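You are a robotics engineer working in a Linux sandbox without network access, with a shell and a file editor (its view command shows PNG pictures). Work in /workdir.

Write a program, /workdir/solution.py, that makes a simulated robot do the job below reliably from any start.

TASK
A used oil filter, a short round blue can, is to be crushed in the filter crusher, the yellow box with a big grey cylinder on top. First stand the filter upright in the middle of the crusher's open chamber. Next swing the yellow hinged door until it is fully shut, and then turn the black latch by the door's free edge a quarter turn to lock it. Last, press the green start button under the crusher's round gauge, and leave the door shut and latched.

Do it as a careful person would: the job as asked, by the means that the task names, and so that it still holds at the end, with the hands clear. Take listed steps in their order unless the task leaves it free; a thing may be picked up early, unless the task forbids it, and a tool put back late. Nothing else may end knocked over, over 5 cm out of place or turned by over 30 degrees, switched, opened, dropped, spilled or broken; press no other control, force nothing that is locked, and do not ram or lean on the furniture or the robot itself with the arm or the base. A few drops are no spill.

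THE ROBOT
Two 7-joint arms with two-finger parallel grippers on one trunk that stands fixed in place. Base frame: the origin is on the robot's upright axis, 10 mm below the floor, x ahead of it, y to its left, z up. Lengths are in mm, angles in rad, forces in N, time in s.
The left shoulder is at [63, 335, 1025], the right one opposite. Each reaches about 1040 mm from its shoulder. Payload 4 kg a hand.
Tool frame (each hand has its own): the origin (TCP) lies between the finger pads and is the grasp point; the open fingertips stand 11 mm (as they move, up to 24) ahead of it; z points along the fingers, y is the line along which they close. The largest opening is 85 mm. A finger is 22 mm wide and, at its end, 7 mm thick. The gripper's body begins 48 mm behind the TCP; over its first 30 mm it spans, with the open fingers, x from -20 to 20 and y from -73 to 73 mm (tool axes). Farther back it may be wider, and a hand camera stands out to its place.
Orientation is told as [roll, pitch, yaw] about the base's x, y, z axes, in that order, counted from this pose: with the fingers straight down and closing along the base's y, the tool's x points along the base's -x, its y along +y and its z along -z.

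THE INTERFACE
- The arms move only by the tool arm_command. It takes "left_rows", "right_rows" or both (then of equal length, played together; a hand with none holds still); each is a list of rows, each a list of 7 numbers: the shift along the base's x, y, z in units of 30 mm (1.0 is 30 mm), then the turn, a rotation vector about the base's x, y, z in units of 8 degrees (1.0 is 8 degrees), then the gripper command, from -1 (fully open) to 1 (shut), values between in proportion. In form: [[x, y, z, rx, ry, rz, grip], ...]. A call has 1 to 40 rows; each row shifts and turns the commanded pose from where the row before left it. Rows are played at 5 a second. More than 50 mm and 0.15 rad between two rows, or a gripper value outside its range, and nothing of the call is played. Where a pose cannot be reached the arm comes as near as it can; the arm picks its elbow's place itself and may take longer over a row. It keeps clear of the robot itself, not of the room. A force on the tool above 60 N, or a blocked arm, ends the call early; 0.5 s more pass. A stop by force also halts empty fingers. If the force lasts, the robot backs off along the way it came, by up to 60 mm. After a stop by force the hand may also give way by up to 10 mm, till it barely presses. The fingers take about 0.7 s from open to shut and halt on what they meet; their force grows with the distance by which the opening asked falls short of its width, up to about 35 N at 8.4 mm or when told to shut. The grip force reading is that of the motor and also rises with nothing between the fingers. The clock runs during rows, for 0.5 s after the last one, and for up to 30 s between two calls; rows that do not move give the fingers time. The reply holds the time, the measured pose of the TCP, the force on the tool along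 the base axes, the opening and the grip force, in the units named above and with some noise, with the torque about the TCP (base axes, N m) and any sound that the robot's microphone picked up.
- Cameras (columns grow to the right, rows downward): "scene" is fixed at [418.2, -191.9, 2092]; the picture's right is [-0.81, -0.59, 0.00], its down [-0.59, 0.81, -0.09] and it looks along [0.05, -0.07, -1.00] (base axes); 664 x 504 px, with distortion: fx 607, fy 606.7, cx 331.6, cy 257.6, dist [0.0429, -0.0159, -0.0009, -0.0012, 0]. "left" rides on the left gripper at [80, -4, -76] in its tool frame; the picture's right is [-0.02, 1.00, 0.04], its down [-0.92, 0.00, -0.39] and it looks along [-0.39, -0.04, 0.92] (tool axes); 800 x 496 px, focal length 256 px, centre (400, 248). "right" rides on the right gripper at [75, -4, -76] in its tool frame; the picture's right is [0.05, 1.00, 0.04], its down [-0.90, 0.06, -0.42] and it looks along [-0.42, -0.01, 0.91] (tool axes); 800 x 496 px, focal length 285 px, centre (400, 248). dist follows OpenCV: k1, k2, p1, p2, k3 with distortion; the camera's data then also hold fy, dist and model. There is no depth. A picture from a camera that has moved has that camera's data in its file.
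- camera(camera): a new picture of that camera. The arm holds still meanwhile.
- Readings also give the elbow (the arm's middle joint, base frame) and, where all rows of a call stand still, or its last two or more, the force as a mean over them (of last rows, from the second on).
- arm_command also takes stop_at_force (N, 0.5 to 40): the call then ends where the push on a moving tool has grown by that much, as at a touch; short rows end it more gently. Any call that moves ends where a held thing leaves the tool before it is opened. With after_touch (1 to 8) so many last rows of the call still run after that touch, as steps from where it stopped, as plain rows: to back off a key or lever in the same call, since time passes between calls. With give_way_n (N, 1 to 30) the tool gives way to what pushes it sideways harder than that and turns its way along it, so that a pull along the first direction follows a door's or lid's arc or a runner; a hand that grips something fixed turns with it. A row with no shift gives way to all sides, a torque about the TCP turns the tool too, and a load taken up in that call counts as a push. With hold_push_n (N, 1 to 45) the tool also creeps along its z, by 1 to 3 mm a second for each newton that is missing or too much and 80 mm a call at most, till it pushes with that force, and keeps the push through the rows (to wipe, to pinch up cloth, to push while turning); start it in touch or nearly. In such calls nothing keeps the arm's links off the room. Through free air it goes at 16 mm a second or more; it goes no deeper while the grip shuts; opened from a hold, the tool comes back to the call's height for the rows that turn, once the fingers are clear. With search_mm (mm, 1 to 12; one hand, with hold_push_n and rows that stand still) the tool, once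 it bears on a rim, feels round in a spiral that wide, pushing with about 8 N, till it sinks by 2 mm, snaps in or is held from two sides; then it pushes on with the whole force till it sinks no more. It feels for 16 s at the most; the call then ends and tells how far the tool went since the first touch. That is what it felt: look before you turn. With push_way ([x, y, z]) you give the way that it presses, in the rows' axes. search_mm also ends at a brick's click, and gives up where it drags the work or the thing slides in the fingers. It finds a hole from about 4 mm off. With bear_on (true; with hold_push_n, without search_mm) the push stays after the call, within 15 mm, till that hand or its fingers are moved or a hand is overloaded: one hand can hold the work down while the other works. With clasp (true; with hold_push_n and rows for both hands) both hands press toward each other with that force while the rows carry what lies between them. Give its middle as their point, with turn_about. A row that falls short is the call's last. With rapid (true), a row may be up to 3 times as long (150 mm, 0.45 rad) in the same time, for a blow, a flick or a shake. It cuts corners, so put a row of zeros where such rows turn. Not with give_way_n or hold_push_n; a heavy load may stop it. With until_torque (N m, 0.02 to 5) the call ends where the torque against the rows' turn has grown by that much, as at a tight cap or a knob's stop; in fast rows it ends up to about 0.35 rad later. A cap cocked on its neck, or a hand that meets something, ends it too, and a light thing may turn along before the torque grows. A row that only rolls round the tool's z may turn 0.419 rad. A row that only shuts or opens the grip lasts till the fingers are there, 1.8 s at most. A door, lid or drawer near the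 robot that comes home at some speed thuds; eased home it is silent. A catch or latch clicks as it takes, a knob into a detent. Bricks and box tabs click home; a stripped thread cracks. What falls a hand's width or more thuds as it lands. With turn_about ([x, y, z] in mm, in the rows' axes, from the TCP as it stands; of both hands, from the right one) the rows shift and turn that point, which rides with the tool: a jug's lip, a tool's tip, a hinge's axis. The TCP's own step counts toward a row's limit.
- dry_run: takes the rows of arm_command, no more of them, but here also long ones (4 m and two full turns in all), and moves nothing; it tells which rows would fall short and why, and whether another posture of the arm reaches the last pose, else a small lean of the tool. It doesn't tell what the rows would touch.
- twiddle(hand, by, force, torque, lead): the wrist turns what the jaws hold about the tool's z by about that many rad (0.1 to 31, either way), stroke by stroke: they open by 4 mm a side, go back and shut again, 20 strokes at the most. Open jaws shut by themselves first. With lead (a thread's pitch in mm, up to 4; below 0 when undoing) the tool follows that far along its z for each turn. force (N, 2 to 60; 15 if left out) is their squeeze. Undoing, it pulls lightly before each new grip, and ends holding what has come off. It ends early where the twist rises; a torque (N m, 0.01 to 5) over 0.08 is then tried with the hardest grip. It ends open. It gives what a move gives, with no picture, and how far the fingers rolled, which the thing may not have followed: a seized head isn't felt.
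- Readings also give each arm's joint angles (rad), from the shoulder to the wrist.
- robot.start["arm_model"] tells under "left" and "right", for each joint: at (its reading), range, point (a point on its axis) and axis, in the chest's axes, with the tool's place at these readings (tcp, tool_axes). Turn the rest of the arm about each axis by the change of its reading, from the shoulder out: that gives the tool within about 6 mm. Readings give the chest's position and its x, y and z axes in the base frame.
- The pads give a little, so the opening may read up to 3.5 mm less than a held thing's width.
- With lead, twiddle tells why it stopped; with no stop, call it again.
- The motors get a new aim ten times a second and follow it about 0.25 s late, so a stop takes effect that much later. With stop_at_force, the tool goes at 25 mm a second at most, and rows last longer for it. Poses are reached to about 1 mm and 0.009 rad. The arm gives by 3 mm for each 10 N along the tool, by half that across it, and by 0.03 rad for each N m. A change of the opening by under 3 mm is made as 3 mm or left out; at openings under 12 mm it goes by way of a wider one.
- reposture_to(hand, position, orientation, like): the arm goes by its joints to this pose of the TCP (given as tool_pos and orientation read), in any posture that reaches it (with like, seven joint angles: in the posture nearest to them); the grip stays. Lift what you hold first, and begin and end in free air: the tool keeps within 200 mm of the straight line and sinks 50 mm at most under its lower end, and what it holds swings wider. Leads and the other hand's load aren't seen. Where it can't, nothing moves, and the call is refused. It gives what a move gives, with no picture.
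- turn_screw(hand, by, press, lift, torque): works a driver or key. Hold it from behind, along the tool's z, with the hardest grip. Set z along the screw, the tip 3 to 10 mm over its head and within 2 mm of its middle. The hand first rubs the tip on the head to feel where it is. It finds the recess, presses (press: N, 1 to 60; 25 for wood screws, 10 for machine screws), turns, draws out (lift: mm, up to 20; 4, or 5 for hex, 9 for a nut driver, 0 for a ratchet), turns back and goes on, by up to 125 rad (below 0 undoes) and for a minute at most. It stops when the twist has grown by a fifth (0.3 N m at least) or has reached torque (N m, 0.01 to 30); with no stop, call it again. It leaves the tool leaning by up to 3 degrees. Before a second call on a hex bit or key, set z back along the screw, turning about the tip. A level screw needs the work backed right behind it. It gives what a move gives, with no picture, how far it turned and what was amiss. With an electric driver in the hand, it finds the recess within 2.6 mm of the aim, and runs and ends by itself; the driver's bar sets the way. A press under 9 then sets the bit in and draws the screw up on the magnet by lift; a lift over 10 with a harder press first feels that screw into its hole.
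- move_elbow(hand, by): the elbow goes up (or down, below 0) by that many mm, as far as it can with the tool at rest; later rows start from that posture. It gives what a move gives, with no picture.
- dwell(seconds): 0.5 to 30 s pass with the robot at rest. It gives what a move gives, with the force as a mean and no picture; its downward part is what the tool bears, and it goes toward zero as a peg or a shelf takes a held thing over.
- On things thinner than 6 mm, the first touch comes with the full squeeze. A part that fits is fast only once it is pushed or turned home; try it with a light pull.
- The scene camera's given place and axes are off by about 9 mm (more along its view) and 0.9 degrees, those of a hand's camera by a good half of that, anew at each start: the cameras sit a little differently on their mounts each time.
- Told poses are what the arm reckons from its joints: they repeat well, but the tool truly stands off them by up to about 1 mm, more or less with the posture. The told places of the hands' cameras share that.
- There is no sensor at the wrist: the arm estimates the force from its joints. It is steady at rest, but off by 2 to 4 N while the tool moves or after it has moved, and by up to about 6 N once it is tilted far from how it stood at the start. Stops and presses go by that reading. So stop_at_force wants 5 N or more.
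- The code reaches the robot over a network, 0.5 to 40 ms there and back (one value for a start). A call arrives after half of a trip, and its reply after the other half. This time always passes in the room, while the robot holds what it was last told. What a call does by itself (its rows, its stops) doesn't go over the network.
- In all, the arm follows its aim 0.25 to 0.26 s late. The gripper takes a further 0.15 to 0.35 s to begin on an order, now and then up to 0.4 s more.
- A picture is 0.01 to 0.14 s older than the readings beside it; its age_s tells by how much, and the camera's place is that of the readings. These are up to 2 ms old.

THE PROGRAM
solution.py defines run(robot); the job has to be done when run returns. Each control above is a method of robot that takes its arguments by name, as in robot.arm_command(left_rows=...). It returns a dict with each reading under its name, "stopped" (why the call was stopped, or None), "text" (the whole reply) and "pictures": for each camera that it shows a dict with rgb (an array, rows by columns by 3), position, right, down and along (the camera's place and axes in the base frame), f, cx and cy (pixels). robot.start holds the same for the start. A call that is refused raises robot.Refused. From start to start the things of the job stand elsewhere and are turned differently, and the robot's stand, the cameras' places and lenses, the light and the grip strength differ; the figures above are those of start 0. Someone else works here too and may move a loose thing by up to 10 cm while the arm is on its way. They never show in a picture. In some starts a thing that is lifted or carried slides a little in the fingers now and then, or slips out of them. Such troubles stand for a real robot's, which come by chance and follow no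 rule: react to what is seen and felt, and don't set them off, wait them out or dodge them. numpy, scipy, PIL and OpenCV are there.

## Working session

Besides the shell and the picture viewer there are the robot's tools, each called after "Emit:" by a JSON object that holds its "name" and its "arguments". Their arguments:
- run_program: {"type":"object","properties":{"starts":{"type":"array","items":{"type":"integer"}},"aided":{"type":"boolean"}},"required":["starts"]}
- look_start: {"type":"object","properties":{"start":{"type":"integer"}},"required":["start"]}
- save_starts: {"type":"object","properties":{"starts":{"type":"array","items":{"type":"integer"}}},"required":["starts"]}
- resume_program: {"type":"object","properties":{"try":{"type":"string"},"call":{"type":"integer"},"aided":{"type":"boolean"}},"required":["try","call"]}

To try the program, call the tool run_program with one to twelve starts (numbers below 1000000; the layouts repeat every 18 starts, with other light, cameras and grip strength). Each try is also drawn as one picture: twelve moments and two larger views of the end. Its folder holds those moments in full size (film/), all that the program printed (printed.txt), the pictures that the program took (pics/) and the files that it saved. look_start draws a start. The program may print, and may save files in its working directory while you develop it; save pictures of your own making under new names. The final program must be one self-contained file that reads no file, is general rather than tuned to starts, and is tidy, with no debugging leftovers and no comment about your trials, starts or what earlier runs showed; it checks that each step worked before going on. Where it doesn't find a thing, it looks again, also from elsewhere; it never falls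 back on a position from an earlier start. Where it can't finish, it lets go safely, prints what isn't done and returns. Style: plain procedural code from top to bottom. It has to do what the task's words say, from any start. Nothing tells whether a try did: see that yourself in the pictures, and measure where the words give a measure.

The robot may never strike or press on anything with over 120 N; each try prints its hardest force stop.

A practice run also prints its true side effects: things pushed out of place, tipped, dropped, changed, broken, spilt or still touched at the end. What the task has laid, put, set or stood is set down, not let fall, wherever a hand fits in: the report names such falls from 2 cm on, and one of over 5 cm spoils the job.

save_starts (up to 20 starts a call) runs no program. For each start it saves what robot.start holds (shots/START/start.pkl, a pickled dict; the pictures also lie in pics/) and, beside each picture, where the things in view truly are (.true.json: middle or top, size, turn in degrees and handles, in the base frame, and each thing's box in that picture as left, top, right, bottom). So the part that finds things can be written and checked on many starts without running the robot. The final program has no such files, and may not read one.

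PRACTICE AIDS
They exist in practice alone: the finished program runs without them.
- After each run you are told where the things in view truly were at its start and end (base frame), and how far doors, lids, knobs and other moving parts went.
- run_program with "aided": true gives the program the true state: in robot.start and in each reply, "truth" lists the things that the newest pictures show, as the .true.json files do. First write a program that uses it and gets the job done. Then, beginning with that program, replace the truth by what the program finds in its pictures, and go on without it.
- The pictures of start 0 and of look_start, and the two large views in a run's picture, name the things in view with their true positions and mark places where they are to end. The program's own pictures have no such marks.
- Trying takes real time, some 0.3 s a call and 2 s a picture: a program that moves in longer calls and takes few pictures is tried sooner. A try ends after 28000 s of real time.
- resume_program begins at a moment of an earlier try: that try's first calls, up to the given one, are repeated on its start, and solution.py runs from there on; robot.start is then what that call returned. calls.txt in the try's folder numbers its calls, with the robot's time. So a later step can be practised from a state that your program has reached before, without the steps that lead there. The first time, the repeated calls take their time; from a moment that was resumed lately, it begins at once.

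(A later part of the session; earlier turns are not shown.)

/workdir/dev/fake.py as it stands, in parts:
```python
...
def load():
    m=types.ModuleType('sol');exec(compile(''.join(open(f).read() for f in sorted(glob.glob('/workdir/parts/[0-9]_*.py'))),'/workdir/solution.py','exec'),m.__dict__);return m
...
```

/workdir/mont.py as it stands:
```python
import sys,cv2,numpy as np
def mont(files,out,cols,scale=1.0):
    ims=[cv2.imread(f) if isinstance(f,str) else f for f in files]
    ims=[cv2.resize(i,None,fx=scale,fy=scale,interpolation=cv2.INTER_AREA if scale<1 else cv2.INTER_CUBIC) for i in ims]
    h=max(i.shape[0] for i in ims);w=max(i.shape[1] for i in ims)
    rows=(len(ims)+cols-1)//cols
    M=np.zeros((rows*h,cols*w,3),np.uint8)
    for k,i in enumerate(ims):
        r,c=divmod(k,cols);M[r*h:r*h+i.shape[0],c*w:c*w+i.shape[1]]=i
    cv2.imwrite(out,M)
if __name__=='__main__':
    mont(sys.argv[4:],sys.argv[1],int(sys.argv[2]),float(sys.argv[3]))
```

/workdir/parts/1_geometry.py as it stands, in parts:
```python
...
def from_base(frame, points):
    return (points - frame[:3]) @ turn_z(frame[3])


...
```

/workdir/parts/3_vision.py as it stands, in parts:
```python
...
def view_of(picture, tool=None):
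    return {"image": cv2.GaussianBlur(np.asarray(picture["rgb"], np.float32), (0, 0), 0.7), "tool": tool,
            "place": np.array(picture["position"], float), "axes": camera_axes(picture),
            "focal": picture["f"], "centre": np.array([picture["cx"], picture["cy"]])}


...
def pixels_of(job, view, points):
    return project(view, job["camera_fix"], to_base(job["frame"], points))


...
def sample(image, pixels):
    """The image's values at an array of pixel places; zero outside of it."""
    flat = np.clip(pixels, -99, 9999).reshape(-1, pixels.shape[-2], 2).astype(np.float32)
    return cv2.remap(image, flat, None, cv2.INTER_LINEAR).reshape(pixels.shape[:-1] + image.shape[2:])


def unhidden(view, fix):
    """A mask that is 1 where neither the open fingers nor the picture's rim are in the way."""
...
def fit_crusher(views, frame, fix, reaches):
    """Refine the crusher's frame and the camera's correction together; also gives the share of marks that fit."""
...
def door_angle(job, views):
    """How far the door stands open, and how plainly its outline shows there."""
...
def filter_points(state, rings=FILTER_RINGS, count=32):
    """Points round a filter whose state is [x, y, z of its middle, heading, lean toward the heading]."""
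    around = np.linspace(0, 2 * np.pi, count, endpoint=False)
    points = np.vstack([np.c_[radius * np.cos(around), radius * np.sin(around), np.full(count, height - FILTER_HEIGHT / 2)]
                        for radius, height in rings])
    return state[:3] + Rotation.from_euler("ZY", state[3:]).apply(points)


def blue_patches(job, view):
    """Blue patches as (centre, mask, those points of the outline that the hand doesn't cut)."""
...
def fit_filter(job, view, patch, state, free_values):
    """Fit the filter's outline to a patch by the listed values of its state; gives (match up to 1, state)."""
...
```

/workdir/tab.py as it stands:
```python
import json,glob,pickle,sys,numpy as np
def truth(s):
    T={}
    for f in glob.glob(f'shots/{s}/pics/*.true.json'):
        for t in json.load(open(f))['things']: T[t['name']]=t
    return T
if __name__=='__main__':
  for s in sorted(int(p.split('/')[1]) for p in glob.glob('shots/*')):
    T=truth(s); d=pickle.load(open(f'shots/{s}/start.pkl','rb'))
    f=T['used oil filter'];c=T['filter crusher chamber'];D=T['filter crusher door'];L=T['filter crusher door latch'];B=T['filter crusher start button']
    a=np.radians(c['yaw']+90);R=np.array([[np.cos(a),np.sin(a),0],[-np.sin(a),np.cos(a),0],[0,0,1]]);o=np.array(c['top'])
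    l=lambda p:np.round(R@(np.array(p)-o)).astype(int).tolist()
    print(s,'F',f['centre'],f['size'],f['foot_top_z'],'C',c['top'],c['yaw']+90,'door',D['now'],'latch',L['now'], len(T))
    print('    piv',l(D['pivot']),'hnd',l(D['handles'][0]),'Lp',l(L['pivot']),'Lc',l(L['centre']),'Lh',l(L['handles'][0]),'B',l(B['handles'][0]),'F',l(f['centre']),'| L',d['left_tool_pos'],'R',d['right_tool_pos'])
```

Emit:
{"name": "run_program", "arguments": {"starts": [9,10,11,12,13,14,15,16,17], "aided": true}}

```text
start 9: the program ran to its end; ended at 38 s after 23 calls; force stops 0; side effects: none; picture: runs/008_start9/film.png
truly, at the start (base frame, mm): used oil filter middle [536.0, -337.0, 912.0], turned 154.0 degrees; filter crusher chamber top [870.0, -126.0, 917.0], turned -91.0 degrees; filter crusher door middle [617.0, -6.0, 1010.0], turned to 96.7 degrees (shut 0.0, open 110.0); filter crusher door latch middle [712.0, -250.0, 1108.0], turned to 90.0 degrees (shut 0.0, open 90.0); filter crusher start button middle [740.0, -279.0, 957.0], slid to -0.0 (shut 0.0, open 5.0); filter dome middle [536.0, -337.0, 951.0], slid to 0.0 (shut 0.0, open 38.0); oil filter crusher gauge needle middle [724.0, -273.0, 1031.0], turned to -0.0 degrees (shut 0.0, open 270.0)
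truly, at the end (base frame, mm): used oil filter middle [536.0, -337.0, 912.0], turned 154.0 degrees; filter crusher chamber top [870.0, -126.0, 917.0], turned -91.0 degrees; filter crusher door middle [617.0, -6.0, 1010.0], turned to 96.7 degrees (shut 0.0, open 110.0); filter crusher door latch middle [712.0, -250.0, 1108.0], turned to 90.0 degrees (shut 0.0, open 90.0); filter crusher start button middle [740.0, -279.0, 957.0], slid to -0.0 (shut 0.0, open 5.0); oil filter crusher gauge needle middle [724.0, -273.0, 1031.0], turned to -0.0 degrees (shut 0.0, open 270.0); filter dome middle [536.0, -337.0, 951.0], slid to 0.0 (shut 0.0, open 38.0); crusher ram middle [870.0, -126.0, 1098.0], slid to 0.1 (shut 0.0, open 85.0)
truly, parts that move: filter crusher door turns from 0 (shut) to 110 (open) degrees: 96.7 at the start, 96.7 to 96.7 on the way, 96.7 at the end; filter crusher door latch turns from 0 (shut) to 90 (open) degrees: 90 at the start, 90 to 90 on the way, 90 at the end; filter crusher start button slides from 0 (shut) to 5 (open) mm: -0 at the start, -0 to -0 on the way, -0 at the end; filter dome slides from 0 (shut) to 38 (open) mm: 0 at the start, 0 to 0 on the way, 0 at the end; oil filter crusher gauge needle turns from 0 (shut) to 270 (open) degrees: -0 at the start, -0 to -0 on the way, -0 at the end; crusher ram slides from 0 (shut) to 85 (open) mm: 0.1 at the start, 0.1 to 0.1 on the way, 0.1 at the end
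  look 0 t 16.5 [-413.9 -126.4  332.7   14.9   35.1   -0.4] q [ 0.7 -0.4 -0.   1.9  0.6  0.9 -0.8]
  look 1 t 20.5 [-335.8 -105.4  239.2   15.3   34.9    0.3] q [ 0.8 -0.2  0.5  2.1  0.5  0.3 -0.4]
  look 2 t 28.5 [-297.   -21.3  105.4  -10.     4.8    0. ] q [ 1.5  0.8  0.9  2.3 -1.  -0.8 -0.1]
  look 3 t 38.2 [-257.8 -123.9  115.7   29.8   10.    -0.1] q [ 0.4  0.7  0.9  2.4  0.8 -1.6 -0.5]
RES frame err [ 0.6 -2.2  0.6] latch [-165.4 -126.   185.4] door -0.2 fix [ 4.2 -2.8 -5.7  0.4  0.2 -0.4]
RES filter [None, array([-1.3, -1.9, 20.6,  0. ]), array([ 22.2, -68.1,  20.6,   0. ]), None]

start 10: the program ran to its end; ended at 37 s after 23 calls; force stops 0; side effects: none; picture: runs/008_start10/film.png
truly, at the start (base frame, mm): used oil filter middle [645.0, -119.0, 900.0], turned -61.0 degrees; filter crusher chamber top [924.0, -33.0, 905.0], turned -85.0 degrees; filter crusher door middle [659.0, 54.0, 997.0], turned to 94.4 degrees (shut 0.0, open 110.0); filter crusher door latch middle [780.0, -174.0, 1096.0], turned to 90.0 degrees (shut 0.0, open 90.0); filter crusher start button middle [811.0, -199.0, 945.0], slid to -0.0 (shut 0.0, open 5.0); filter dome middle [645.0, -119.0, 939.0], slid to 0.0 (shut 0.0, open 38.0)
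truly, at the end (base frame, mm): used oil filter middle [645.0, -119.0, 900.0], turned -61.0 degrees; filter crusher chamber top [924.0, -33.0, 905.0], turned -85.0 degrees; filter crusher door middle [659.0, 54.0, 997.0], turned to 94.4 degrees (shut 0.0, open 110.0); filter crusher door latch middle [780.0, -174.0, 1096.0], turned to 90.0 degrees (shut 0.0, open 90.0); filter crusher start button middle [811.0, -199.0, 945.0], slid to -0.0 (shut 0.0, open 5.0); filter dome middle [645.0, -119.0, 939.0], slid to 0.0 (shut 0.0, open 38.0); oil filter crusher gauge needle middle [794.0, -194.0, 1019.0], turned to -0.0 degrees (shut 0.0, open 270.0); crusher ram middle [924.0, -33.0, 1086.0], slid to 0.1 (shut 0.0, open 85.0); screenwash jug middle [515.0, 693.0, 945.0], turned -175.0 degrees
truly, parts that move: filter crusher door turns from 0 (shut) to 110 (open) degrees: 94.4 at the start, 94.4 to 94.4 on the way, 94.4 at the end; filter crusher door latch turns from 0 (shut) to 90 (open) degrees: 90 at the start, 90 to 90 on the way, 90 at the end; filter crusher start button slides from 0 (shut) to 5 (open) mm: -0 at the start, -0 to -0 on the way, -0 at the end; filter dome slides from 0 (shut) to 38 (open) mm: 0 at the start, 0 to 0 on the way, 0 at the end; oil filter crusher gauge needle turns from 0 (shut) to 270 (open) degrees: -0 at the start, -0 to -0 on the way, -0 at the end; crusher ram slides from 0 (shut) to 85 (open) mm: 0.1 at the start, 0.1 to 0.1 on the way, 0.1 at the end
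  look 0 t 22.3 [-424.3  -50.1  332.6   -0.1   35.    -0.2] q [ 2.4  0.3  1.8  1.6  0.3  0.8 -0.8]
  look 1 t 26.3 [-335.5 -105.   239.3   15.    35.     0.1] q [ 2.  -0.1  1.7  2.   0.4  0.2 -0.3]
  look 2 t 31.9 [-293.4  -64.   133.6    5.1   15.1   -0.1] q [ 1.2  0.6  1.   2.3  0.  -0.8 -0.5]
  look 3 t 37.1 [-258.3 -123.9  116.    29.8    9.7   -0. ] q [ 0.6  0.8  1.   2.1  0.7 -1.6 -0.8]
RES frame err [ 0.2 -1.8 -0.3] latch [-164.6 -125.6  186.3] door -0.4 fix [-4.6 -2.4 -1.4  0.6 -0.1 -0.1]
RES filter [array([-1.3, -2.2, 19.7,  0. ]), array([ 0. , -0.5, 19.7,  0. ]), array([-0.6, -1.1, 19.7,  0. ]), array([-0.6,  0.7, 19.7,  0. ])]

start 11: the program ran to its end; ended at 48 s after 28 calls; force stops 0; side effects: none; picture: runs/008_start11/film.png
truly, at the start (base frame, mm): used oil filter middle [561.0, -274.0, 895.0], turned -29.0 degrees; filter crusher chamber top [855.0, -116.0, 900.0], turned -92.0 degrees; filter crusher door middle [604.0, 8.0, 993.0], turned to 95.9 degrees (shut 0.0, open 110.0); filter crusher door latch middle [694.0, -237.0, 1091.0], turned to 90.0 degrees (shut 0.0, open 90.0); filter crusher start button middle [722.0, -266.0, 940.0], slid to -0.0 (shut 0.0, open 5.0); filter dome middle [561.0, -274.0, 934.0], slid to 0.0 (shut 0.0, open 38.0); oil filter crusher gauge needle middle [706.0, -259.0, 1014.0], turned to -0.0 degrees (shut 0.0, open 270.0)
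truly, at the end (base frame, mm): used oil filter middle [561.0, -274.0, 895.0], turned -29.0 degrees; filter crusher chamber top [855.0, -116.0, 900.0], turned -92.0 degrees; filter crusher door middle [604.0, 8.0, 993.0], turned to 95.9 degrees (shut 0.0, open 110.0); filter crusher door latch middle [694.0, -237.0, 1091.0], turned to 90.0 degrees (shut 0.0, open 90.0); filter crusher start button middle [722.0, -266.0, 940.0], slid to -0.0 (shut 0.0, open 5.0); oil filter crusher gauge needle middle [706.0, -259.0, 1014.0], turned to -0.0 degrees (shut 0.0, open 270.0); filter dome middle [561.0, -274.0, 934.0], slid to 0.0 (shut 0.0, open 38.0); crusher ram middle [855.0, -116.0, 1081.0], slid to 0.1 (shut 0.0, open 85.0)
truly, parts that move: filter crusher door turns from 0 (shut) to 110 (open) degrees: 95.9 at the start, 95.9 to 95.9 on the way, 95.9 at the end; filter crusher door latch turns from 0 (shut) to 90 (open) degrees: 90 at the start, 90 to 90 on the way, 90 at the end; filter crusher start button slides from 0 (shut) to 5 (open) mm: -0 at the start, -0 to -0 on the way, -0 at the end; filter dome slides from 0 (shut) to 38 (open) mm: 0 at the start, 0 to 0 on the way, 0 at the end; oil filter crusher gauge needle turns from 0 (shut) to 270 (open) degrees: -0 at the start, -0 to -0 on the way, -0 at the end; crusher ram slides from 0 (shut) to 85 (open) mm: 0.1 at the start, 0.1 to 0.1 on the way, 0.1 at the end
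  look 0 t 22.4 [-424.   -50.2  332.5    0.2   35.3    0. ] q [-0.7 -0.4 -1.2  1.7  0.3  0.9 -0.8]
  look 1 t 28.4 [-335.4 -105.4  239.6   14.8   34.8    0.2] q [ 0.1 -0.2 -0.2  2.1  0.1  0.2 -0.2]
  look 2 t 36.0 [-291.2  -21.3  134.   -10.1   14.9   -0.2] q [ 1.1  0.5  0.3  2.2 -1.3 -1.   0.4]
  look 3 t 47.7 [-251.9 -120.4  141.3   29.9   20.     0. ] q [ 0.3  0.3  0.5  2.3  0.9 -0.9 -0.5]
RES frame err [ 0.9 -2.5  2.1] latch [-165.7 -124.8  183.9] door -0.4 fix [ 2.7 -2.6 -7.6 -0.1  0.5  0.4]
RES filter [array([-2.2, -0.1, 22.1,  0. ]), array([ 1.4, -2.5, 22.1,  0. ]), array([-0.6,  0.7, 22.1,  0. ]), None]

start 12: the program ran to its end; ended at 30 s after 20 calls; force stops 0; side effects: none; picture: runs/008_start12/film.png
truly, at the start (base frame, mm): used oil filter middle [686.0, -309.0, 905.0], turned 7.0 degrees; filter crusher chamber top [899.0, -59.0, 910.0], turned -88.0 degrees; filter crusher door middle [640.0, 39.0, 1002.0], turned to 92.2 degrees (shut 0.0, open 110.0); filter crusher door latch middle [748.0, -191.0, 1101.0], turned to 90.0 degrees (shut 0.0, open 90.0); filter crusher start button middle [778.0, -218.0, 950.0], slid to -0.0 (shut 0.0, open 5.0)
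truly, at the end (base frame, mm): used oil filter middle [686.0, -309.0, 905.0], turned 7.0 degrees; filter crusher chamber top [899.0, -59.0, 910.0], turned -88.0 degrees; filter crusher door middle [640.0, 39.0, 1002.0], turned to 92.2 degrees (shut 0.0, open 110.0); filter crusher door latch middle [748.0, -191.0, 1101.0], turned to 90.0 degrees (shut 0.0, open 90.0); filter crusher start button middle [778.0, -218.0, 950.0], slid to -0.0 (shut 0.0, open 5.0); oil filter crusher gauge needle middle [761.0, -213.0, 1024.0], turned to -0.0 degrees (shut 0.0, open 270.0); filter dome middle [686.0, -309.0, 944.0], slid to 0.0 (shut 0.0, open 38.0); crusher ram middle [899.0, -59.0, 1091.0], slid to 0.1 (shut 0.0, open 85.0)
truly, parts that move: filter crusher door turns from 0 (shut) to 110 (open) degrees: 92.2 at the start, 92.2 to 92.2 on the way, 92.2 at the end; filter crusher door latch turns from 0 (shut) to 90 (open) degrees: 90 at the start, 90 to 90 on the way, 90 at the end; filter crusher start button slides from 0 (shut) to 5 (open) mm: -0 at the start, -0 to -0 on the way, -0 at the end; filter dome slides from 0 (shut) to 38 (open) mm: 0 at the start, 0 to 0 on the way, 0 at the end; oil filter crusher gauge needle turns from 0 (shut) to 270 (open) degrees: -0 at the start, -0 to -0 on the way, -0 at the end; crusher ram slides from 0 (shut) to 85 (open) mm: 0.1 at the start, 0.1 to 0.1 on the way, 0.1 at the end
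  look 0 t 9.5 [-369.2 -113.7  380.3   15.    45.     0.1] q [ 0.  -0.1 -0.4  1.4  0.2  1.1 -0.3]
  look 1 t 15.3 [-335.9 -104.9  239.1   15.    35.     0.1] q [ 0.  -0.  -0.3  2.  -0.   0.2 -0. ]
  look 2 t 22.4 [-293.8  -64.5  134.1    5.1   15.2   -0.1] q [ 0.3  0.4 -0.3  2.3 -0.6 -1.   0.4]
  look 3 t 29.7 [-257.9 -124.1  116.    29.9   10.1    0.1] q [-0.3  0.6 -0.3  2.2  0.6 -1.  -0.1]
RES frame err [ 1.  -1.3  0.7] latch [-164.9 -126.8  185.3] door -0.5 fix [-0.3 -4.   5.2 -0.4  0.4 -0.5]
RES filter [array([ 0.6,  1.1, 20.7,  0. ]), array([-9. ,  2. , 13.2,  1.6]), array([-1.5,  1.4, 20.7,  0. ]), None]

start 13: the program ran to its end; ended at 46 s after 28 calls; force stops 0; side effects: none; picture: runs/008_start13/film.png
truly, at the start (base frame, mm): used oil filter middle [461.0, -413.0, 901.0], turned -152.0 degrees; filter crusher chamber top [821.0, -211.0, 906.0], turned -96.0 degrees; filter crusher door middle [582.0, -58.0, 998.0], turned to 103.0 degrees (shut 0.0, open 110.0); filter crusher door latch middle [654.0, -321.0, 1097.0], turned to 90.0 degrees (shut 0.0, open 90.0); filter crusher start button middle [679.0, -352.0, 946.0], slid to -0.0 (shut 0.0, open 5.0); filter dome middle [461.0, -413.0, 940.0], slid to 0.0 (shut 0.0, open 38.0); oil filter crusher gauge needle middle [664.0, -345.0, 1020.0], turned to -0.0 degrees (shut 0.0, open 270.0)
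truly, at the end (base frame, mm): used oil filter middle [461.0, -413.0, 901.0], turned -152.0 degrees; filter crusher chamber top [821.0, -211.0, 906.0], turned -96.0 degrees; filter crusher door middle [582.0, -58.0, 998.0], turned to 103.0 degrees (shut 0.0, open 110.0); filter crusher door latch middle [654.0, -321.0, 1097.0], turned to 90.0 degrees (shut 0.0, open 90.0); filter crusher start button middle [679.0, -352.0, 946.0], slid to -0.0 (shut 0.0, open 5.0); oil filter crusher gauge needle middle [664.0, -345.0, 1020.0], turned to -0.0 degrees (shut 0.0, open 270.0); filter dome middle [461.0, -413.0, 940.0], slid to 0.0 (shut 0.0, open 38.0); crusher ram middle [821.0, -211.0, 1087.0], slid to 0.1 (shut 0.0, open 85.0)
truly, parts that move: filter crusher door turns from 0 (shut) to 110 (open) degrees: 103 at the start, 103 to 103 on the way, 103 at the end; filter crusher door latch turns from 0 (shut) to 90 (open) degrees: 90 at the start, 90 to 90 on the way, 90 at the end; filter crusher start button slides from 0 (shut) to 5 (open) mm: -0 at the start, -0 to -0 on the way, -0 at the end; filter dome slides from 0 (shut) to 38 (open) mm: 0 at the start, 0 to 0 on the way, 0 at the end; oil filter crusher gauge needle turns from 0 (shut) to 270 (open) degrees: -0 at the start, -0 to -0 on the way, -0 at the end; crusher ram slides from 0 (shut) to 85 (open) mm: 0.1 at the start, 0.1 to 0.1 on the way, 0.1 at the end
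  look 0 t 14.9 [-424.   -49.7  332.4   -0.1   35.1   -0.1] q [ 0.5 -0.1 -0.5  1.8  0.9  1.3 -1.4]
  look 1 t 21.0 [-336.  -105.1  238.7   15.    34.8    0.1] q [ 1.  -0.4  0.6  2.2  0.9  0.5 -0.9]
  look 2 t 32.1 [-291.9  -21.5  133.7  -10.    15.1   -0. ] q [ 1.4  0.5  0.7  2.4 -1.2 -0.9  0.2]
  look 3 t 45.8 [-233.9 -154.1  116.3   44.8   10.1    0.1] q [-0.6  0.6  0.1  2.2  1.4 -1.3 -0.4]
RES frame err [0.7 0.4 0.5] latch [-165.6 -126.9  185.5] door -0.2 fix [ 2.9  2.2 -2.7 -0.2 -0.1  0.4]
RES filter [array([ 1.7, -3. , 13. ,  1.6]), array([ 0.4, -0.9, 20.5,  0. ]), array([-10.4, -58.2,  13. ,   1.6]), None]

start 14: the program ran to its end; ended at 35 s after 21 calls; force stops 0; side effects: none; picture: runs/008_start14/film.png
truly, at the start (base frame, mm): used oil filter middle [692.0, -58.0, 911.0], turned 175.0 degrees; filter crusher chamber top [885.0, -56.0, 916.0], turned -85.0 degrees; filter crusher door middle [622.0, 55.0, 1008.0], turned to 105.2 degrees (shut 0.0, open 110.0); filter crusher door latch middle [740.0, -195.0, 1107.0], turned to 90.0 degrees (shut 0.0, open 90.0); filter crusher start button middle [771.0, -221.0, 956.0], slid to -0.0 (shut 0.0, open 5.0)
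truly, at the end (base frame, mm): used oil filter middle [692.0, -58.0, 911.0], turned 175.0 degrees; filter crusher chamber top [885.0, -56.0, 916.0], turned -85.0 degrees; filter crusher door middle [622.0, 55.0, 1008.0], turned to 105.2 degrees (shut 0.0, open 110.0); filter crusher door latch middle [740.0, -195.0, 1107.0], turned to 90.0 degrees (shut 0.0, open 90.0); filter crusher start button middle [771.0, -221.0, 956.0], slid to -0.0 (shut 0.0, open 5.0); oil filter crusher gauge needle middle [754.0, -216.0, 1030.0], turned to -0.0 degrees (shut 0.0, open 270.0); filter dome middle [692.0, -58.0, 950.0], slid to 0.0 (shut 0.0, open 38.0); crusher ram middle [885.0, -56.0, 1097.0], slid to 0.1 (shut 0.0, open 85.0)
truly, parts that move: filter crusher door turns from 0 (shut) to 110 (open) degrees: 105.2 at the start, 105.2 to 105.2 on the way, 105.2 at the end; filter crusher door latch turns from 0 (shut) to 90 (open) degrees: 90 at the start, 90 to 90 on the way, 90 at the end; filter crusher start button slides from 0 (shut) to 5 (open) mm: -0 at the start, -0 to -0 on the way, -0 at the end; oil filter crusher gauge needle turns from 0 (shut) to 270 (open) degrees: -0 at the start, -0 to -0 on the way, -0 at the end; filter dome slides from 0 (shut) to 38 (open) mm: 0 at the start, 0 to 0 on the way, 0 at the end; crusher ram slides from 0 (shut) to 85 (open) mm: 0.1 at the start, 0.1 to 0.1 on the way, 0.1 at the end
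  look 0 t 12.8 [-414.3 -126.2  332.1   15.    35.    -0.3] q [-0.4 -0.4 -0.6  1.8 -0.2  0.7 -0. ]
  look 1 t 16.8 [-335.5 -105.1  239.2   15.1   35.1   -0.2] q [-0.1 -0.1 -0.3  2.  -0.5  0.3  0.6]
  look 2 t 24.6 [-291.2  -21.3  133.8   -9.8   14.9    0.3] q [ 0.6  0.5 -0.3  2.1 -1.1 -1.1  0.5]
  look 3 t 34.5 [-258.1 -123.7  115.9   29.7    9.8    0. ] q [-0.2  0.6 -0.1  2.2  0.8 -1.1 -0.2]
RES frame err [ 1.4 -0.5 -0.1] latch [-166.3 -126.3  186.1] door 0.3 fix [ 1.6 -5.6 -5.7 -0.2 -0.1 -0.4]
RES filter [array([ 1.7,  0.1, 19.9,  0. ]), array([-115.8,  695.5,   19.9,    0. ]), array([ 1.3,  0.9, 19.9,  0. ]), array([-2.4,  0.8, 12.4,  1.6])]

start 15: the program ran to its end; ended at 43 s after 26 calls; force stops 0; side effects: none; picture: runs/008_start15/film.png
truly, at the start (base frame, mm): used oil filter middle [540.0, -358.0, 897.0], turned 152.0 degrees; filter crusher chamber top [846.0, -165.0, 902.0], turned -94.0 degrees; filter crusher door middle [598.0, -43.0, 994.0], turned to 91.8 degrees (shut 0.0, open 110.0); filter crusher door latch middle [682.0, -281.0, 1093.0], turned to 90.0 degrees (shut 0.0, open 90.0); filter crusher start button middle [709.0, -311.0, 942.0], slid to -0.0 (shut 0.0, open 5.0); filter dome middle [540.0, -358.0, 936.0], slid to 0.0 (shut 0.0, open 38.0); oil filter crusher gauge needle middle [693.0, -304.0, 1016.0], turned to -0.0 degrees (shut 0.0, open 270.0); crusher ram middle [846.0, -165.0, 1083.0], slid to 0.1 (shut 0.0, open 85.0)
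truly, at the end (base frame, mm): used oil filter middle [540.0, -358.0, 897.0], turned 152.0 degrees; filter crusher chamber top [846.0, -165.0, 902.0], turned -94.0 degrees; filter crusher door middle [598.0, -43.0, 994.0], turned to 91.8 degrees (shut 0.0, open 110.0); filter crusher door latch middle [682.0, -281.0, 1093.0], turned to 90.0 degrees (shut 0.0, open 90.0); filter crusher start button middle [709.0, -311.0, 942.0], slid to -0.0 (shut 0.0, open 5.0); oil filter crusher gauge needle middle [693.0, -304.0, 1016.0], turned to -0.0 degrees (shut 0.0, open 270.0); filter dome middle [540.0, -358.0, 936.0], slid to 0.0 (shut 0.0, open 38.0); crusher ram middle [846.0, -165.0, 1083.0], slid to 0.1 (shut 0.0, open 85.0)
truly, parts that move: filter crusher door turns from 0 (shut) to 110 (open) degrees: 91.8 at the start, 91.8 to 91.8 on the way, 91.8 at the end; filter crusher door latch turns from 0 (shut) to 90 (open) degrees: 90 at the start, 90 to 90 on the way, 90 at the end; filter crusher start button slides from 0 (shut) to 5 (open) mm: -0 at the start, -0 to -0 on the way, -0 at the end; filter dome slides from 0 (shut) to 38 (open) mm: 0 at the start, 0 to 0 on the way, 0 at the end; oil filter crusher gauge needle turns from 0 (shut) to 270 (open) degrees: -0 at the start, -0 to -0 on the way, -0 at the end; crusher ram slides from 0 (shut) to 85 (open) mm: 0.1 at the start, 0.1 to 0.1 on the way, 0.1 at the end
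  travel True [-0.1  0.  -0.1  0.  -0.   0.   0. ]
  look 0 t 21.9 [-424.2  -50.5  332.2   -0.    34.8   -0.2] q [ 1.4 -0.1  0.2  1.8 -2.1 -1.3  1.6]
  look 1 t 27.1 [-336.3 -105.1  239.5   14.7   35.1    0. ] q [ 1.5 -0.5  0.8  2.2 -1.8 -0.7  1.9]
  look 2 t 35.5 [-291.2  -21.6  134.2  -10.    15.2    0. ] q [ 1.3  0.5  0.6  2.3 -1.2 -0.9  0.3]
  look 3 t 42.7 [-252.2 -120.7  141.2   30.    20.     0. ] q [ 1.9 -0.8  1.7  2.4 -0.  -0.5  0.8]
RES frame err [-0.3  0.4  0.6] latch [-164.4 -127.9  185.4] door -0.5 fix [ 0.5  1.4 -3.6  0.2 -0.3  0.4]
RES filter [array([-2.9, -0.9, 13.1,  1.6]), None, array([-0.5,  1.9, 20.6,  0. ]), None]

start 16: the program ran to its end; ended at 32 s after 21 calls; force stops 0; side effects: none; picture: runs/008_start16/film.png
truly, at the start (base frame, mm): used oil filter middle [692.0, -107.0, 913.0], turned -123.0 degrees; filter crusher chamber top [879.0, -29.0, 918.0], turned -85.0 degrees; filter crusher door middle [616.0, 84.0, 1011.0], turned to 106.1 degrees (shut 0.0, open 110.0); filter crusher door latch middle [734.0, -168.0, 1109.0], turned to 90.0 degrees (shut 0.0, open 90.0); filter crusher start button middle [765.0, -194.0, 958.0], slid to -0.0 (shut 0.0, open 5.0)
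truly, at the end (base frame, mm): used oil filter middle [692.0, -107.0, 913.0], turned -123.0 degrees; filter crusher chamber top [879.0, -29.0, 918.0], turned -85.0 degrees; filter crusher door middle [616.0, 84.0, 1011.0], turned to 106.1 degrees (shut 0.0, open 110.0); filter crusher door latch middle [734.0, -168.0, 1109.0], turned to 90.0 degrees (shut 0.0, open 90.0); filter crusher start button middle [765.0, -194.0, 958.0], slid to -0.0 (shut 0.0, open 5.0); oil filter crusher gauge needle middle [748.0, -189.0, 1032.0], turned to -0.0 degrees (shut 0.0, open 270.0); filter dome middle [692.0, -107.0, 952.0], slid to 0.0 (shut 0.0, open 38.0); crusher ram middle [879.0, -29.0, 1099.0], slid to 0.1 (shut 0.0, open 85.0)
truly, parts that move: filter crusher door turns from 0 (shut) to 110 (open) degrees: 106.1 at the start, 106.1 to 106.1 on the way, 106.1 at the end; filter crusher door latch turns from 0 (shut) to 90 (open) degrees: 90 at the start, 90 to 90 on the way, 90 at the end; filter crusher start button slides from 0 (shut) to 5 (open) mm: -0 at the start, -0 to -0 on the way, -0 at the end; filter dome slides from 0 (shut) to 38 (open) mm: 0 at the start, 0 to 0 on the way, 0 at the end; oil filter crusher gauge needle turns from 0 (shut) to 270 (open) degrees: -0 at the start, -0 to -0 on the way, -0 at the end; crusher ram slides from 0 (shut) to 85 (open) mm: 0.1 at the start, 0.1 to 0.1 on the way, 0.1 at the end
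  look 0 t 13.6 [-414.1 -126.6  332.6   15.1   34.9    0.1] q [-0.4 -0.4 -0.6  1.8 -0.2  0.7  0. ]
  look 1 t 17.2 [-335.4 -105.   239.6   15.    35.     0.1] q [-0.3 -0.1 -0.5  2.  -0.3  0.3  0.3]
  look 2 t 24.7 [-293.7  -64.   134.3    5.    15.1   -0.2] q [ 0.3  0.4 -0.4  2.3 -0.6 -1.   0.4]
  look 3 t 32.1 [-257.6 -123.9  116.    29.7    9.8   -0. ] q [-0.4  0.6 -0.4  2.3  0.6 -1.  -0. ]
RES frame err [ 1.  -1.5  1.1] latch [-165.1 -126.4  184.9] door -0.3 fix [ -2.7   1.1 -12.9   0.4  -0.    0.2]
RES filter [array([ 2.3, -0.7, 21.1,  0. ]), array([ 1.8,  0.2, 21.1,  0. ]), array([ 2.2, -0.3, 21.1,  0. ]), array([ 1.3,  0.9, 21.1,  0. ])]

start 17: the program ran to its end; ended at 36 s after 21 calls; force stops 0; side effects: none; picture: runs/008_start17/film.png
truly, at the start (base frame, mm): used oil filter middle [585.0, -265.0, 909.0], turned -20.0 degrees; filter crusher chamber top [874.0, -171.0, 914.0], turned -97.0 degrees; filter crusher door middle [636.0, -15.0, 1006.0], turned to 102.4 degrees (shut 0.0, open 110.0); filter crusher door latch middle [705.0, -279.0, 1105.0], turned to 90.0 degrees (shut 0.0, open 90.0); filter crusher start button middle [730.0, -310.0, 954.0], slid to -0.0 (shut 0.0, open 5.0); filter dome middle [585.0, -265.0, 948.0], slid to 0.0 (shut 0.0, open 38.0)
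truly, at the end (base frame, mm): used oil filter middle [585.0, -265.0, 909.0], turned -20.0 degrees; filter crusher chamber top [874.0, -171.0, 914.0], turned -97.0 degrees; filter crusher door middle [636.0, -15.0, 1006.0], turned to 102.4 degrees (shut 0.0, open 110.0); filter crusher door latch middle [705.0, -279.0, 1105.0], turned to 90.0 degrees (shut 0.0, open 90.0); filter crusher start button middle [730.0, -310.0, 954.0], slid to -0.0 (shut 0.0, open 5.0); filter dome middle [585.0, -265.0, 948.0], slid to 0.0 (shut 0.0, open 38.0); oil filter crusher gauge needle middle [714.0, -302.0, 1028.0], turned to -0.0 degrees (shut 0.0, open 270.0); crusher ram middle [874.0, -171.0, 1095.0], slid to 0.1 (shut 0.0, open 85.0)
truly, parts that move: filter crusher door turns from 0 (shut) to 110 (open) degrees: 102.4 at the start, 102.4 to 102.4 on the way, 102.4 at the end; filter crusher door latch turns from 0 (shut) to 90 (open) degrees: 90 at the start, 90 to 90 on the way, 90 at the end; filter crusher start button slides from 0 (shut) to 5 (open) mm: -0 at the start, -0 to -0 on the way, -0 at the end; filter dome slides from 0 (shut) to 38 (open) mm: 0 at the start, 0 to 0 on the way, 0 at the end; oil filter crusher gauge needle turns from 0 (shut) to 270 (open) degrees: -0 at the start, -0 to -0 on the way, -0 at the end; crusher ram slides from 0 (shut) to 85 (open) mm: 0.1 at the start, 0.1 to 0.1 on the way, 0.1 at the end
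  look 0 t 13.4 [-414.2 -126.4  332.3   14.9   35.2   -0.1] q [-0.  -0.4 -0.4  1.9  0.1  0.7 -0.3]
  look 1 t 17.3 [-335.8 -105.2  239.4   15.2   35.    -0. ] q [ 0.  -0.2 -0.2  2.1  0.1  0.3 -0.1]
  look 2 t 25.5 [-296.9  -20.   104.6  -10.1    5.     0. ] q [ 0.9  0.7  0.1  2.2 -1.2 -1.3  0.2]
  look 3 t 35.9 [-251.7 -120.3  141.3   30.    20.1   -0.1] q [ 0.1  0.3  0.4  2.3  0.9 -0.9 -0.5]
RES frame err [0.2 0.6 0.4] latch [-165.3 -127.9  185.6] door -0.2 fix [-6.1 -1.1 -2.  -0.4 -0.4  0.2]
RES filter [array([ 0.2,  0.1, 20.4,  0. ]), array([ 1. ,  1.4, 20.4,  0. ]), array([-36.5,   9.4,  12.9,   1.6]), array([-0.6,  0.3, 20.4,  0. ])]
```

```bash
cd /workdir && ls runs/007_start3 runs/007_start3/pics && python3 mont.py /tmp/m.png 2 1 runs/007_start3/pics/0{0,1,2}[1-9]_right.png runs/007_start3/pics/0{1,2}0_right.png 2>/dev/null; ls /tmp/m.png
```

```text
runs/007_start3:
calls.txt
film
film.png
pics
printed.txt
solution.py
views.pkl

runs/007_start3/pics:
000_left.json
000_left.png
000_right.json
000_right.png
000_scene.json
000_scene.png
015_right.json
015_right.png
021_right.json
021_right.png
028_right.json
028_right.png
036_right.json
036_right.pngls: cannot access '/tmp/m.png': No such file or directory
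```

```bash
cd /workdir && cat > dev/vf.py <<'E'
import sys,pickle,glob,cv2,numpy as np
sys.path.insert(0,'/workdir/dev')
from fake import load
m=load()
def views(n):
    f=sorted(glob.glob(f'/workdir/runs/00[78]_start{n}/views.pkl'))[-1]
    V=pickle.load(open(f,'rb'));vs=[m.view_of(v['pic'],v['tool']) for v in V]
    return V,vs
def job_of(n):
    V,vs=views(n)
    fr,fix,fit=m.fit_crusher(vs,V[-1]['frame'],V[-1]['fix'],(6,3,2))
    return dict(frame=fr,camera_fix=fix,door=V[-1]['truth']['filter crusher door']['now']*m.DEG,found=True),V,vs,fit
if __name__=='__main__':
    ims=[]
    for a in sys.argv[1:]:
        n,k=map(int,a.split('.'));job,V,vs,_=job_of(n);v=vs[k]
        im=np.ascontiguousarray(V[k]['pic']['rgb']).copy()
        for c,mask,o in m.blue_patches(job,v):
            for p in o: im[int(round(p[1])),int(round(p[0]))]=(255,0,0)
        cv2.putText(im,a,(5,20),0,.7,(255,255,255),2);ims.append(im)
    while len(ims)%2:ims.append(ims[0]*0)
    cv2.imwrite('/tmp/m.png',np.vstack([np.hstack(ims[i:i+2]) for i in range(0,len(ims),2)])[...,::-1])
E
python3 dev/vf.py 12.1 13.0 14.1 14.3 15.1 8.0
```

```text
(no output)
```

View /tmp/m.png

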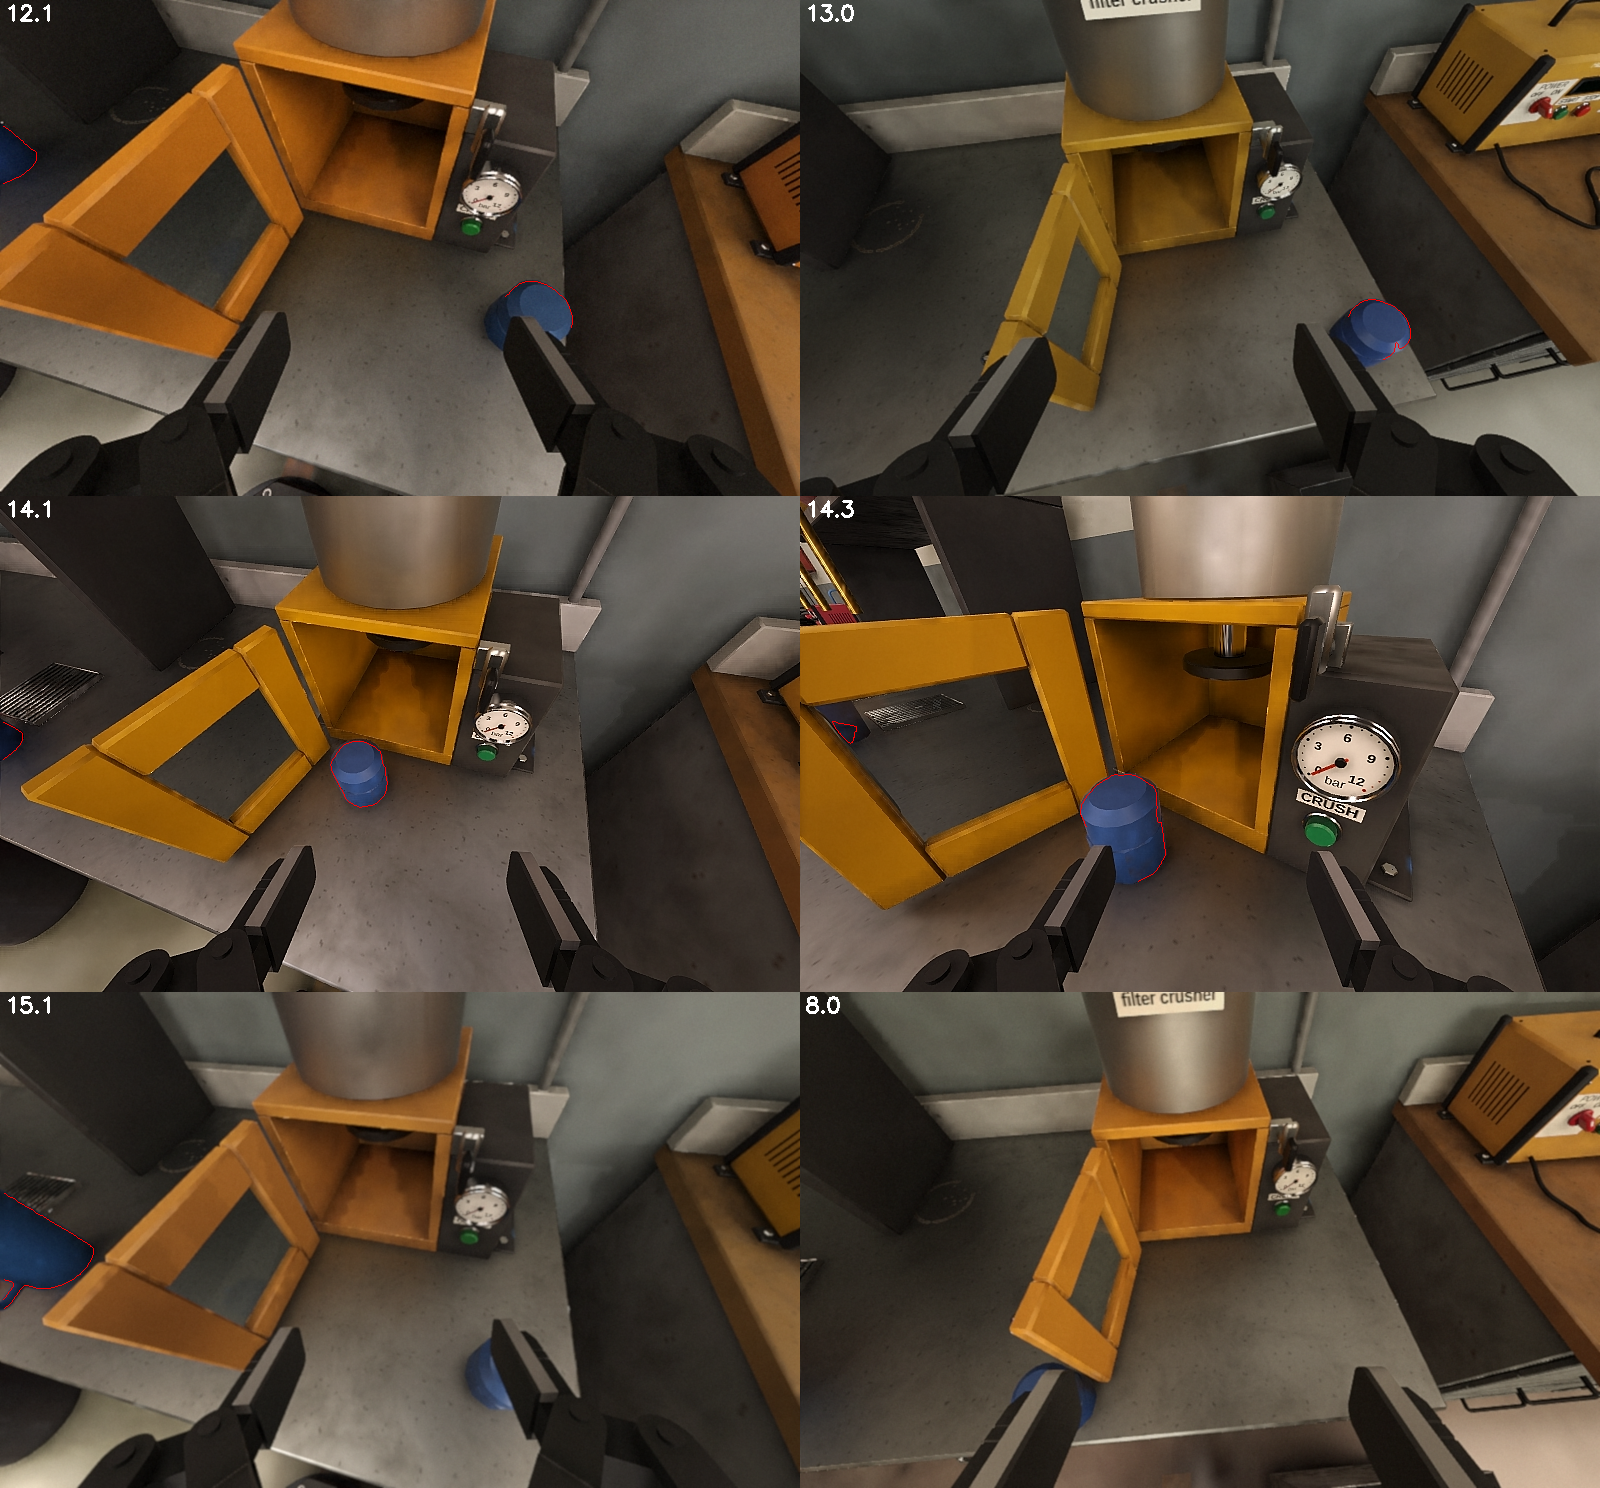

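```bash
cd /workdir && cat > dev/vf2.py <<'E'
from vf import *
for n in range(18):
    job,V,vs,fit=job_of(n);F=m.from_base(job['frame'],np.array(V[-1]['truth']['used oil filter']['centre']))
    print(n,'fit %.2f'%fit,'door',np.round(m.door_angle(job,vs)[1],2),F)
    for k,v in enumerate(vs):
        for p in m.blue_patches(job,v):
            if np.linalg.norm(m.pixels_of(job,v,F[None])[0]-p[0])>120: continue
            a,s=m.fit_filter(job,v,p,(F[0],F[1],15,0,0),[0,1])
            b=max(m.fit_filter(job,v,p,(F[0],F[1],7.5,h*m.DEG,90*m.DEG),[0,1,3])[0] for h in range(0,360,60))
            px=m.pixels_of(job,v,m.filter_points(s));vis=m.sample(m.unhidden(v,job['camera_fix']),px).mean()
            print('   ',k,'up %.2f lie %.2f vis %.2f'%(a,b,vis),s[:2]-F[:2])
E
cd dev && OMP_NUM_THREADS=1 python3 vf2.py
```

```text
0 fit 0.88 door 0.41 [-184.3 -288.5   -6.3]
    0 up 0.83 lie 0.67 vis 1.00 [ 0.3 -1.2]
    1 up 0.84 lie 0.66 vis 0.86 [-0.  -0.4]
    2 up 0.65 lie 0.51 vis 0.92 [-0.7  1.2]
    3 up 0.92 lie 0.99 vis 0.09 [-1.1  2.3]
1 fit 0.75 door 0.36 [-311.8 -115.2   -5.5]
    0 up 0.72 lie 0.45 vis 1.00 [ 2.5 -0.3]
    1 up 0.88 lie 0.31 vis 1.00 [ 0.2 -0.7]
    2 up 0.44 lie 0.46 vis 0.08 [-4.9 -2.2]
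    3 up 0.99 lie 0.75 vis 0.16 [-0.4 -1.3]
2 fit 0.85 door 0.35 [-344.1 -112.9   -6.2]
    0 up 0.91 lie 0.42 vis 1.00 [0.3 1. ]
    1 up 0.86 lie 0.25 vis 1.00 [1.2 1.1]
3 fit 0.72 door 0.33 [-383.7   17.4   -6.5]
    0 up 0.75 lie 0.30 vis 1.00 [ 1.2 -0. ]
    1 up 0.94 lie 0.90 vis 0.06 [2. 1.]
    3 up 0.90 lie 0.98 vis 0.11 [ 5.3 -3.2]
4 fit 0.80 door 0.3 [-355.2 -118.7   -6. ]
    0 up 0.52 lie 0.40 vis 1.00 [0.8 3. ]
    1 up 0.64 lie 0.49 vis 0.88 [-0.2  0.2]
5 fit 0.85 door 0.29 [-362.8   85.3   -5.1]
    0 up 0.95 lie 0.48 vis 0.81 [1.  0.5]
    1 up 0.93 lie 0.97 vis 0.40 [ 0.4 -0.5]
    3 up 0.44 lie 0.57 vis 0.27 [-3.2  2.5]
6 fit 0.77 door 0.34 [-365.  -84.   -5.]
    0 up 0.75 lie 0.28 vis 1.00 [-0.2  1.3]
    1 up 0.58 lie 0.30 vis 1.00 [0.7 1.5]
7 fit 0.76 door 0.41 [-288.8   21.7   -5.8]
    0 up 0.49 lie 0.39 vis 1.00 [3.9 0.8]
    1 up 0.76 lie 0.43 vis 0.51 [-1.7  0.8]
    2 up 0.51 lie 0.38 vis 1.00 [2.5 0.5]
    3 up 0.58 lie 0.60 vis 0.66 [ 1.  -3.5]
8 fit 0.66 door 0.33 [-376.7  188.5   -4.6]
    1 up 0.31 lie 0.37 vis 0.98 [-2.  -0.9]
9 fit 0.85 door 0.38 [-329.2 -217.2   -5.6]
    1 up 0.97 lie 0.69 vis 0.20 [-1.3 -1.9]
    2 up 0.56 lie 0.75 vis 0.04 [ 22.2 -68.1]
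10 fit 0.87 door 0.39 [-285.4  -60.    -4.7]
    0 up 0.72 lie 0.60 vis 0.96 [-1.3 -2.2]
    1 up 0.92 lie 0.30 vis 1.00 [ 0.  -0.5]
    2 up 0.89 lie 0.46 vis 0.82 [-0.6 -1.1]
    3 up 0.70 lie 0.62 vis 0.25 [-0.6  0.7]
11 fit 0.80 door 0.3 [-287.9 -168.1   -7.1]
    0 up 0.87 lie 0.91 vis 0.67 [-2.2 -0.1]
    1 up 0.90 lie 0.50 vis 0.53 [ 1.4 -2.5]
    2 up 0.97 lie 0.69 vis 0.34 [-0.6  0.7]
    3 up 0.95 lie 0.58 vis 0.08 [-1.  -0.8]
12 fit 0.85 door 0.35 [-221.3 -242.2   -5.7]
    0 up 0.56 lie 0.46 vis 1.00 [0.6 1.1]
    1 up 0.95 lie 0.93 vis 0.32 [-2.1 -0.9]
    2 up 0.81 lie 0.58 vis 0.58 [-1.5  1.4]
13 fit 0.82 door 0.29 [-338.3 -238.    -5.5]
    0 up 0.62 lie 0.78 vis 0.70 [-0.4 -0.4]
    1 up 0.88 lie 0.87 vis 0.03 [ 0.4 -0.9]
    2 up 0.50 lie 0.75 vis 0.16 [-0.2  0.9]
14 fit 0.80 door 0.51 [-193.8   14.5   -4.9]
    0 up 0.55 lie 0.47 vis 1.00 [1.7 0.1]
    1 up 0.61 lie 0.45 vis 1.00 [ 1.4 -0.3]
    2 up 0.70 lie 0.55 vis 0.77 [1.3 0.9]
    3 up 0.56 lie 0.73 vis 0.74 [-2.8 -0.3]
15 fit 0.78 door 0.29 [-291.8 -213.8   -5.6]
    0 up 0.56 lie 0.80 vis 0.80 [-2.6  2.3]
    2 up 0.66 lie 0.63 vis 0.61 [-0.5  1.9]
16 fit 0.83 door 0.41 [-193.3  -62.1   -6.1]
    0 up 0.66 lie 0.50 vis 1.00 [ 2.3 -0.7]
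    1 up 0.68 lie 0.44 vis 1.00 [1.8 0.2]
    2 up 0.65 lie 0.41 vis 1.00 [ 2.2 -0.3]
    3 up 0.63 lie 0.55 vis 0.98 [1.3 0.9]
17 fit 0.85 door 0.48 [-276.1 -127.9   -5.4]
    0 up 0.80 lie 0.41 vis 0.98 [0.2 0.1]
    1 up 0.75 lie 0.41 vis 1.00 [1.  1.4]
    2 up 0.50 lie 0.69 vis 0.16 [-1.1  2.4]
    2 up 0.25 lie 0.89 vis 0.16 [-4.7 -1.4]
    3 up 0.98 lie 0.55 vis 0.49 [-0.6  0.3]
```

```bash
cd /workdir && cat > dev/vf3.py <<'E'
from vf import *
ims=[]
for a in sys.argv[1:]:
    n,k=map(int,a.split('.'));job,V,vs,_=job_of(n);v=vs[k]
    F=m.from_base(job['frame'],np.array(V[-1]['truth']['used oil filter']['centre']))
    px=m.pixels_of(job,v,m.filter_points(np.r_[F[:2],15,0,0]));c=(px.max(0)+px.min(0))/2;r=np.ptp(px,axis=0).max()*.7;S=160/r
    M=np.array([[S,0,160-S*c[0]],[0,S,160-S*c[1]]])
    im=cv2.warpAffine(np.ascontiguousarray(V[k]['pic']['rgb']),M,(320,320),flags=cv2.INTER_CUBIC);im=np.clip(im*1.6,0,255).astype(np.uint8)
    for _,mask,o in m.blue_patches(job,v):
        for p in o: cv2.circle(im,tuple(((p-c)*S+160).astype(int).tolist()),1,(255,0,0),-1)
    cv2.polylines(im,[cv2.convexHull(((px-c)*S+160).astype(np.int32))],True,(0,255,0))
    cv2.putText(im,a,(5,20),0,.7,(255,255,255),2);ims.append(im)
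while len(ims)%4:ims.append(ims[0]*0)
cv2.imwrite('/tmp/m.png',np.vstack([np.hstack(ims[i:i+4]) for i in range(0,len(ims),4)])[...,::-1])
E
cd dev && OMP_NUM_THREADS=1 python3 vf3.py 4.0 6.1 7.0 7.2 12.0 14.0 14.1 16.2 8.1 17.2 15.0 7.3
```

```text
(no output)
```

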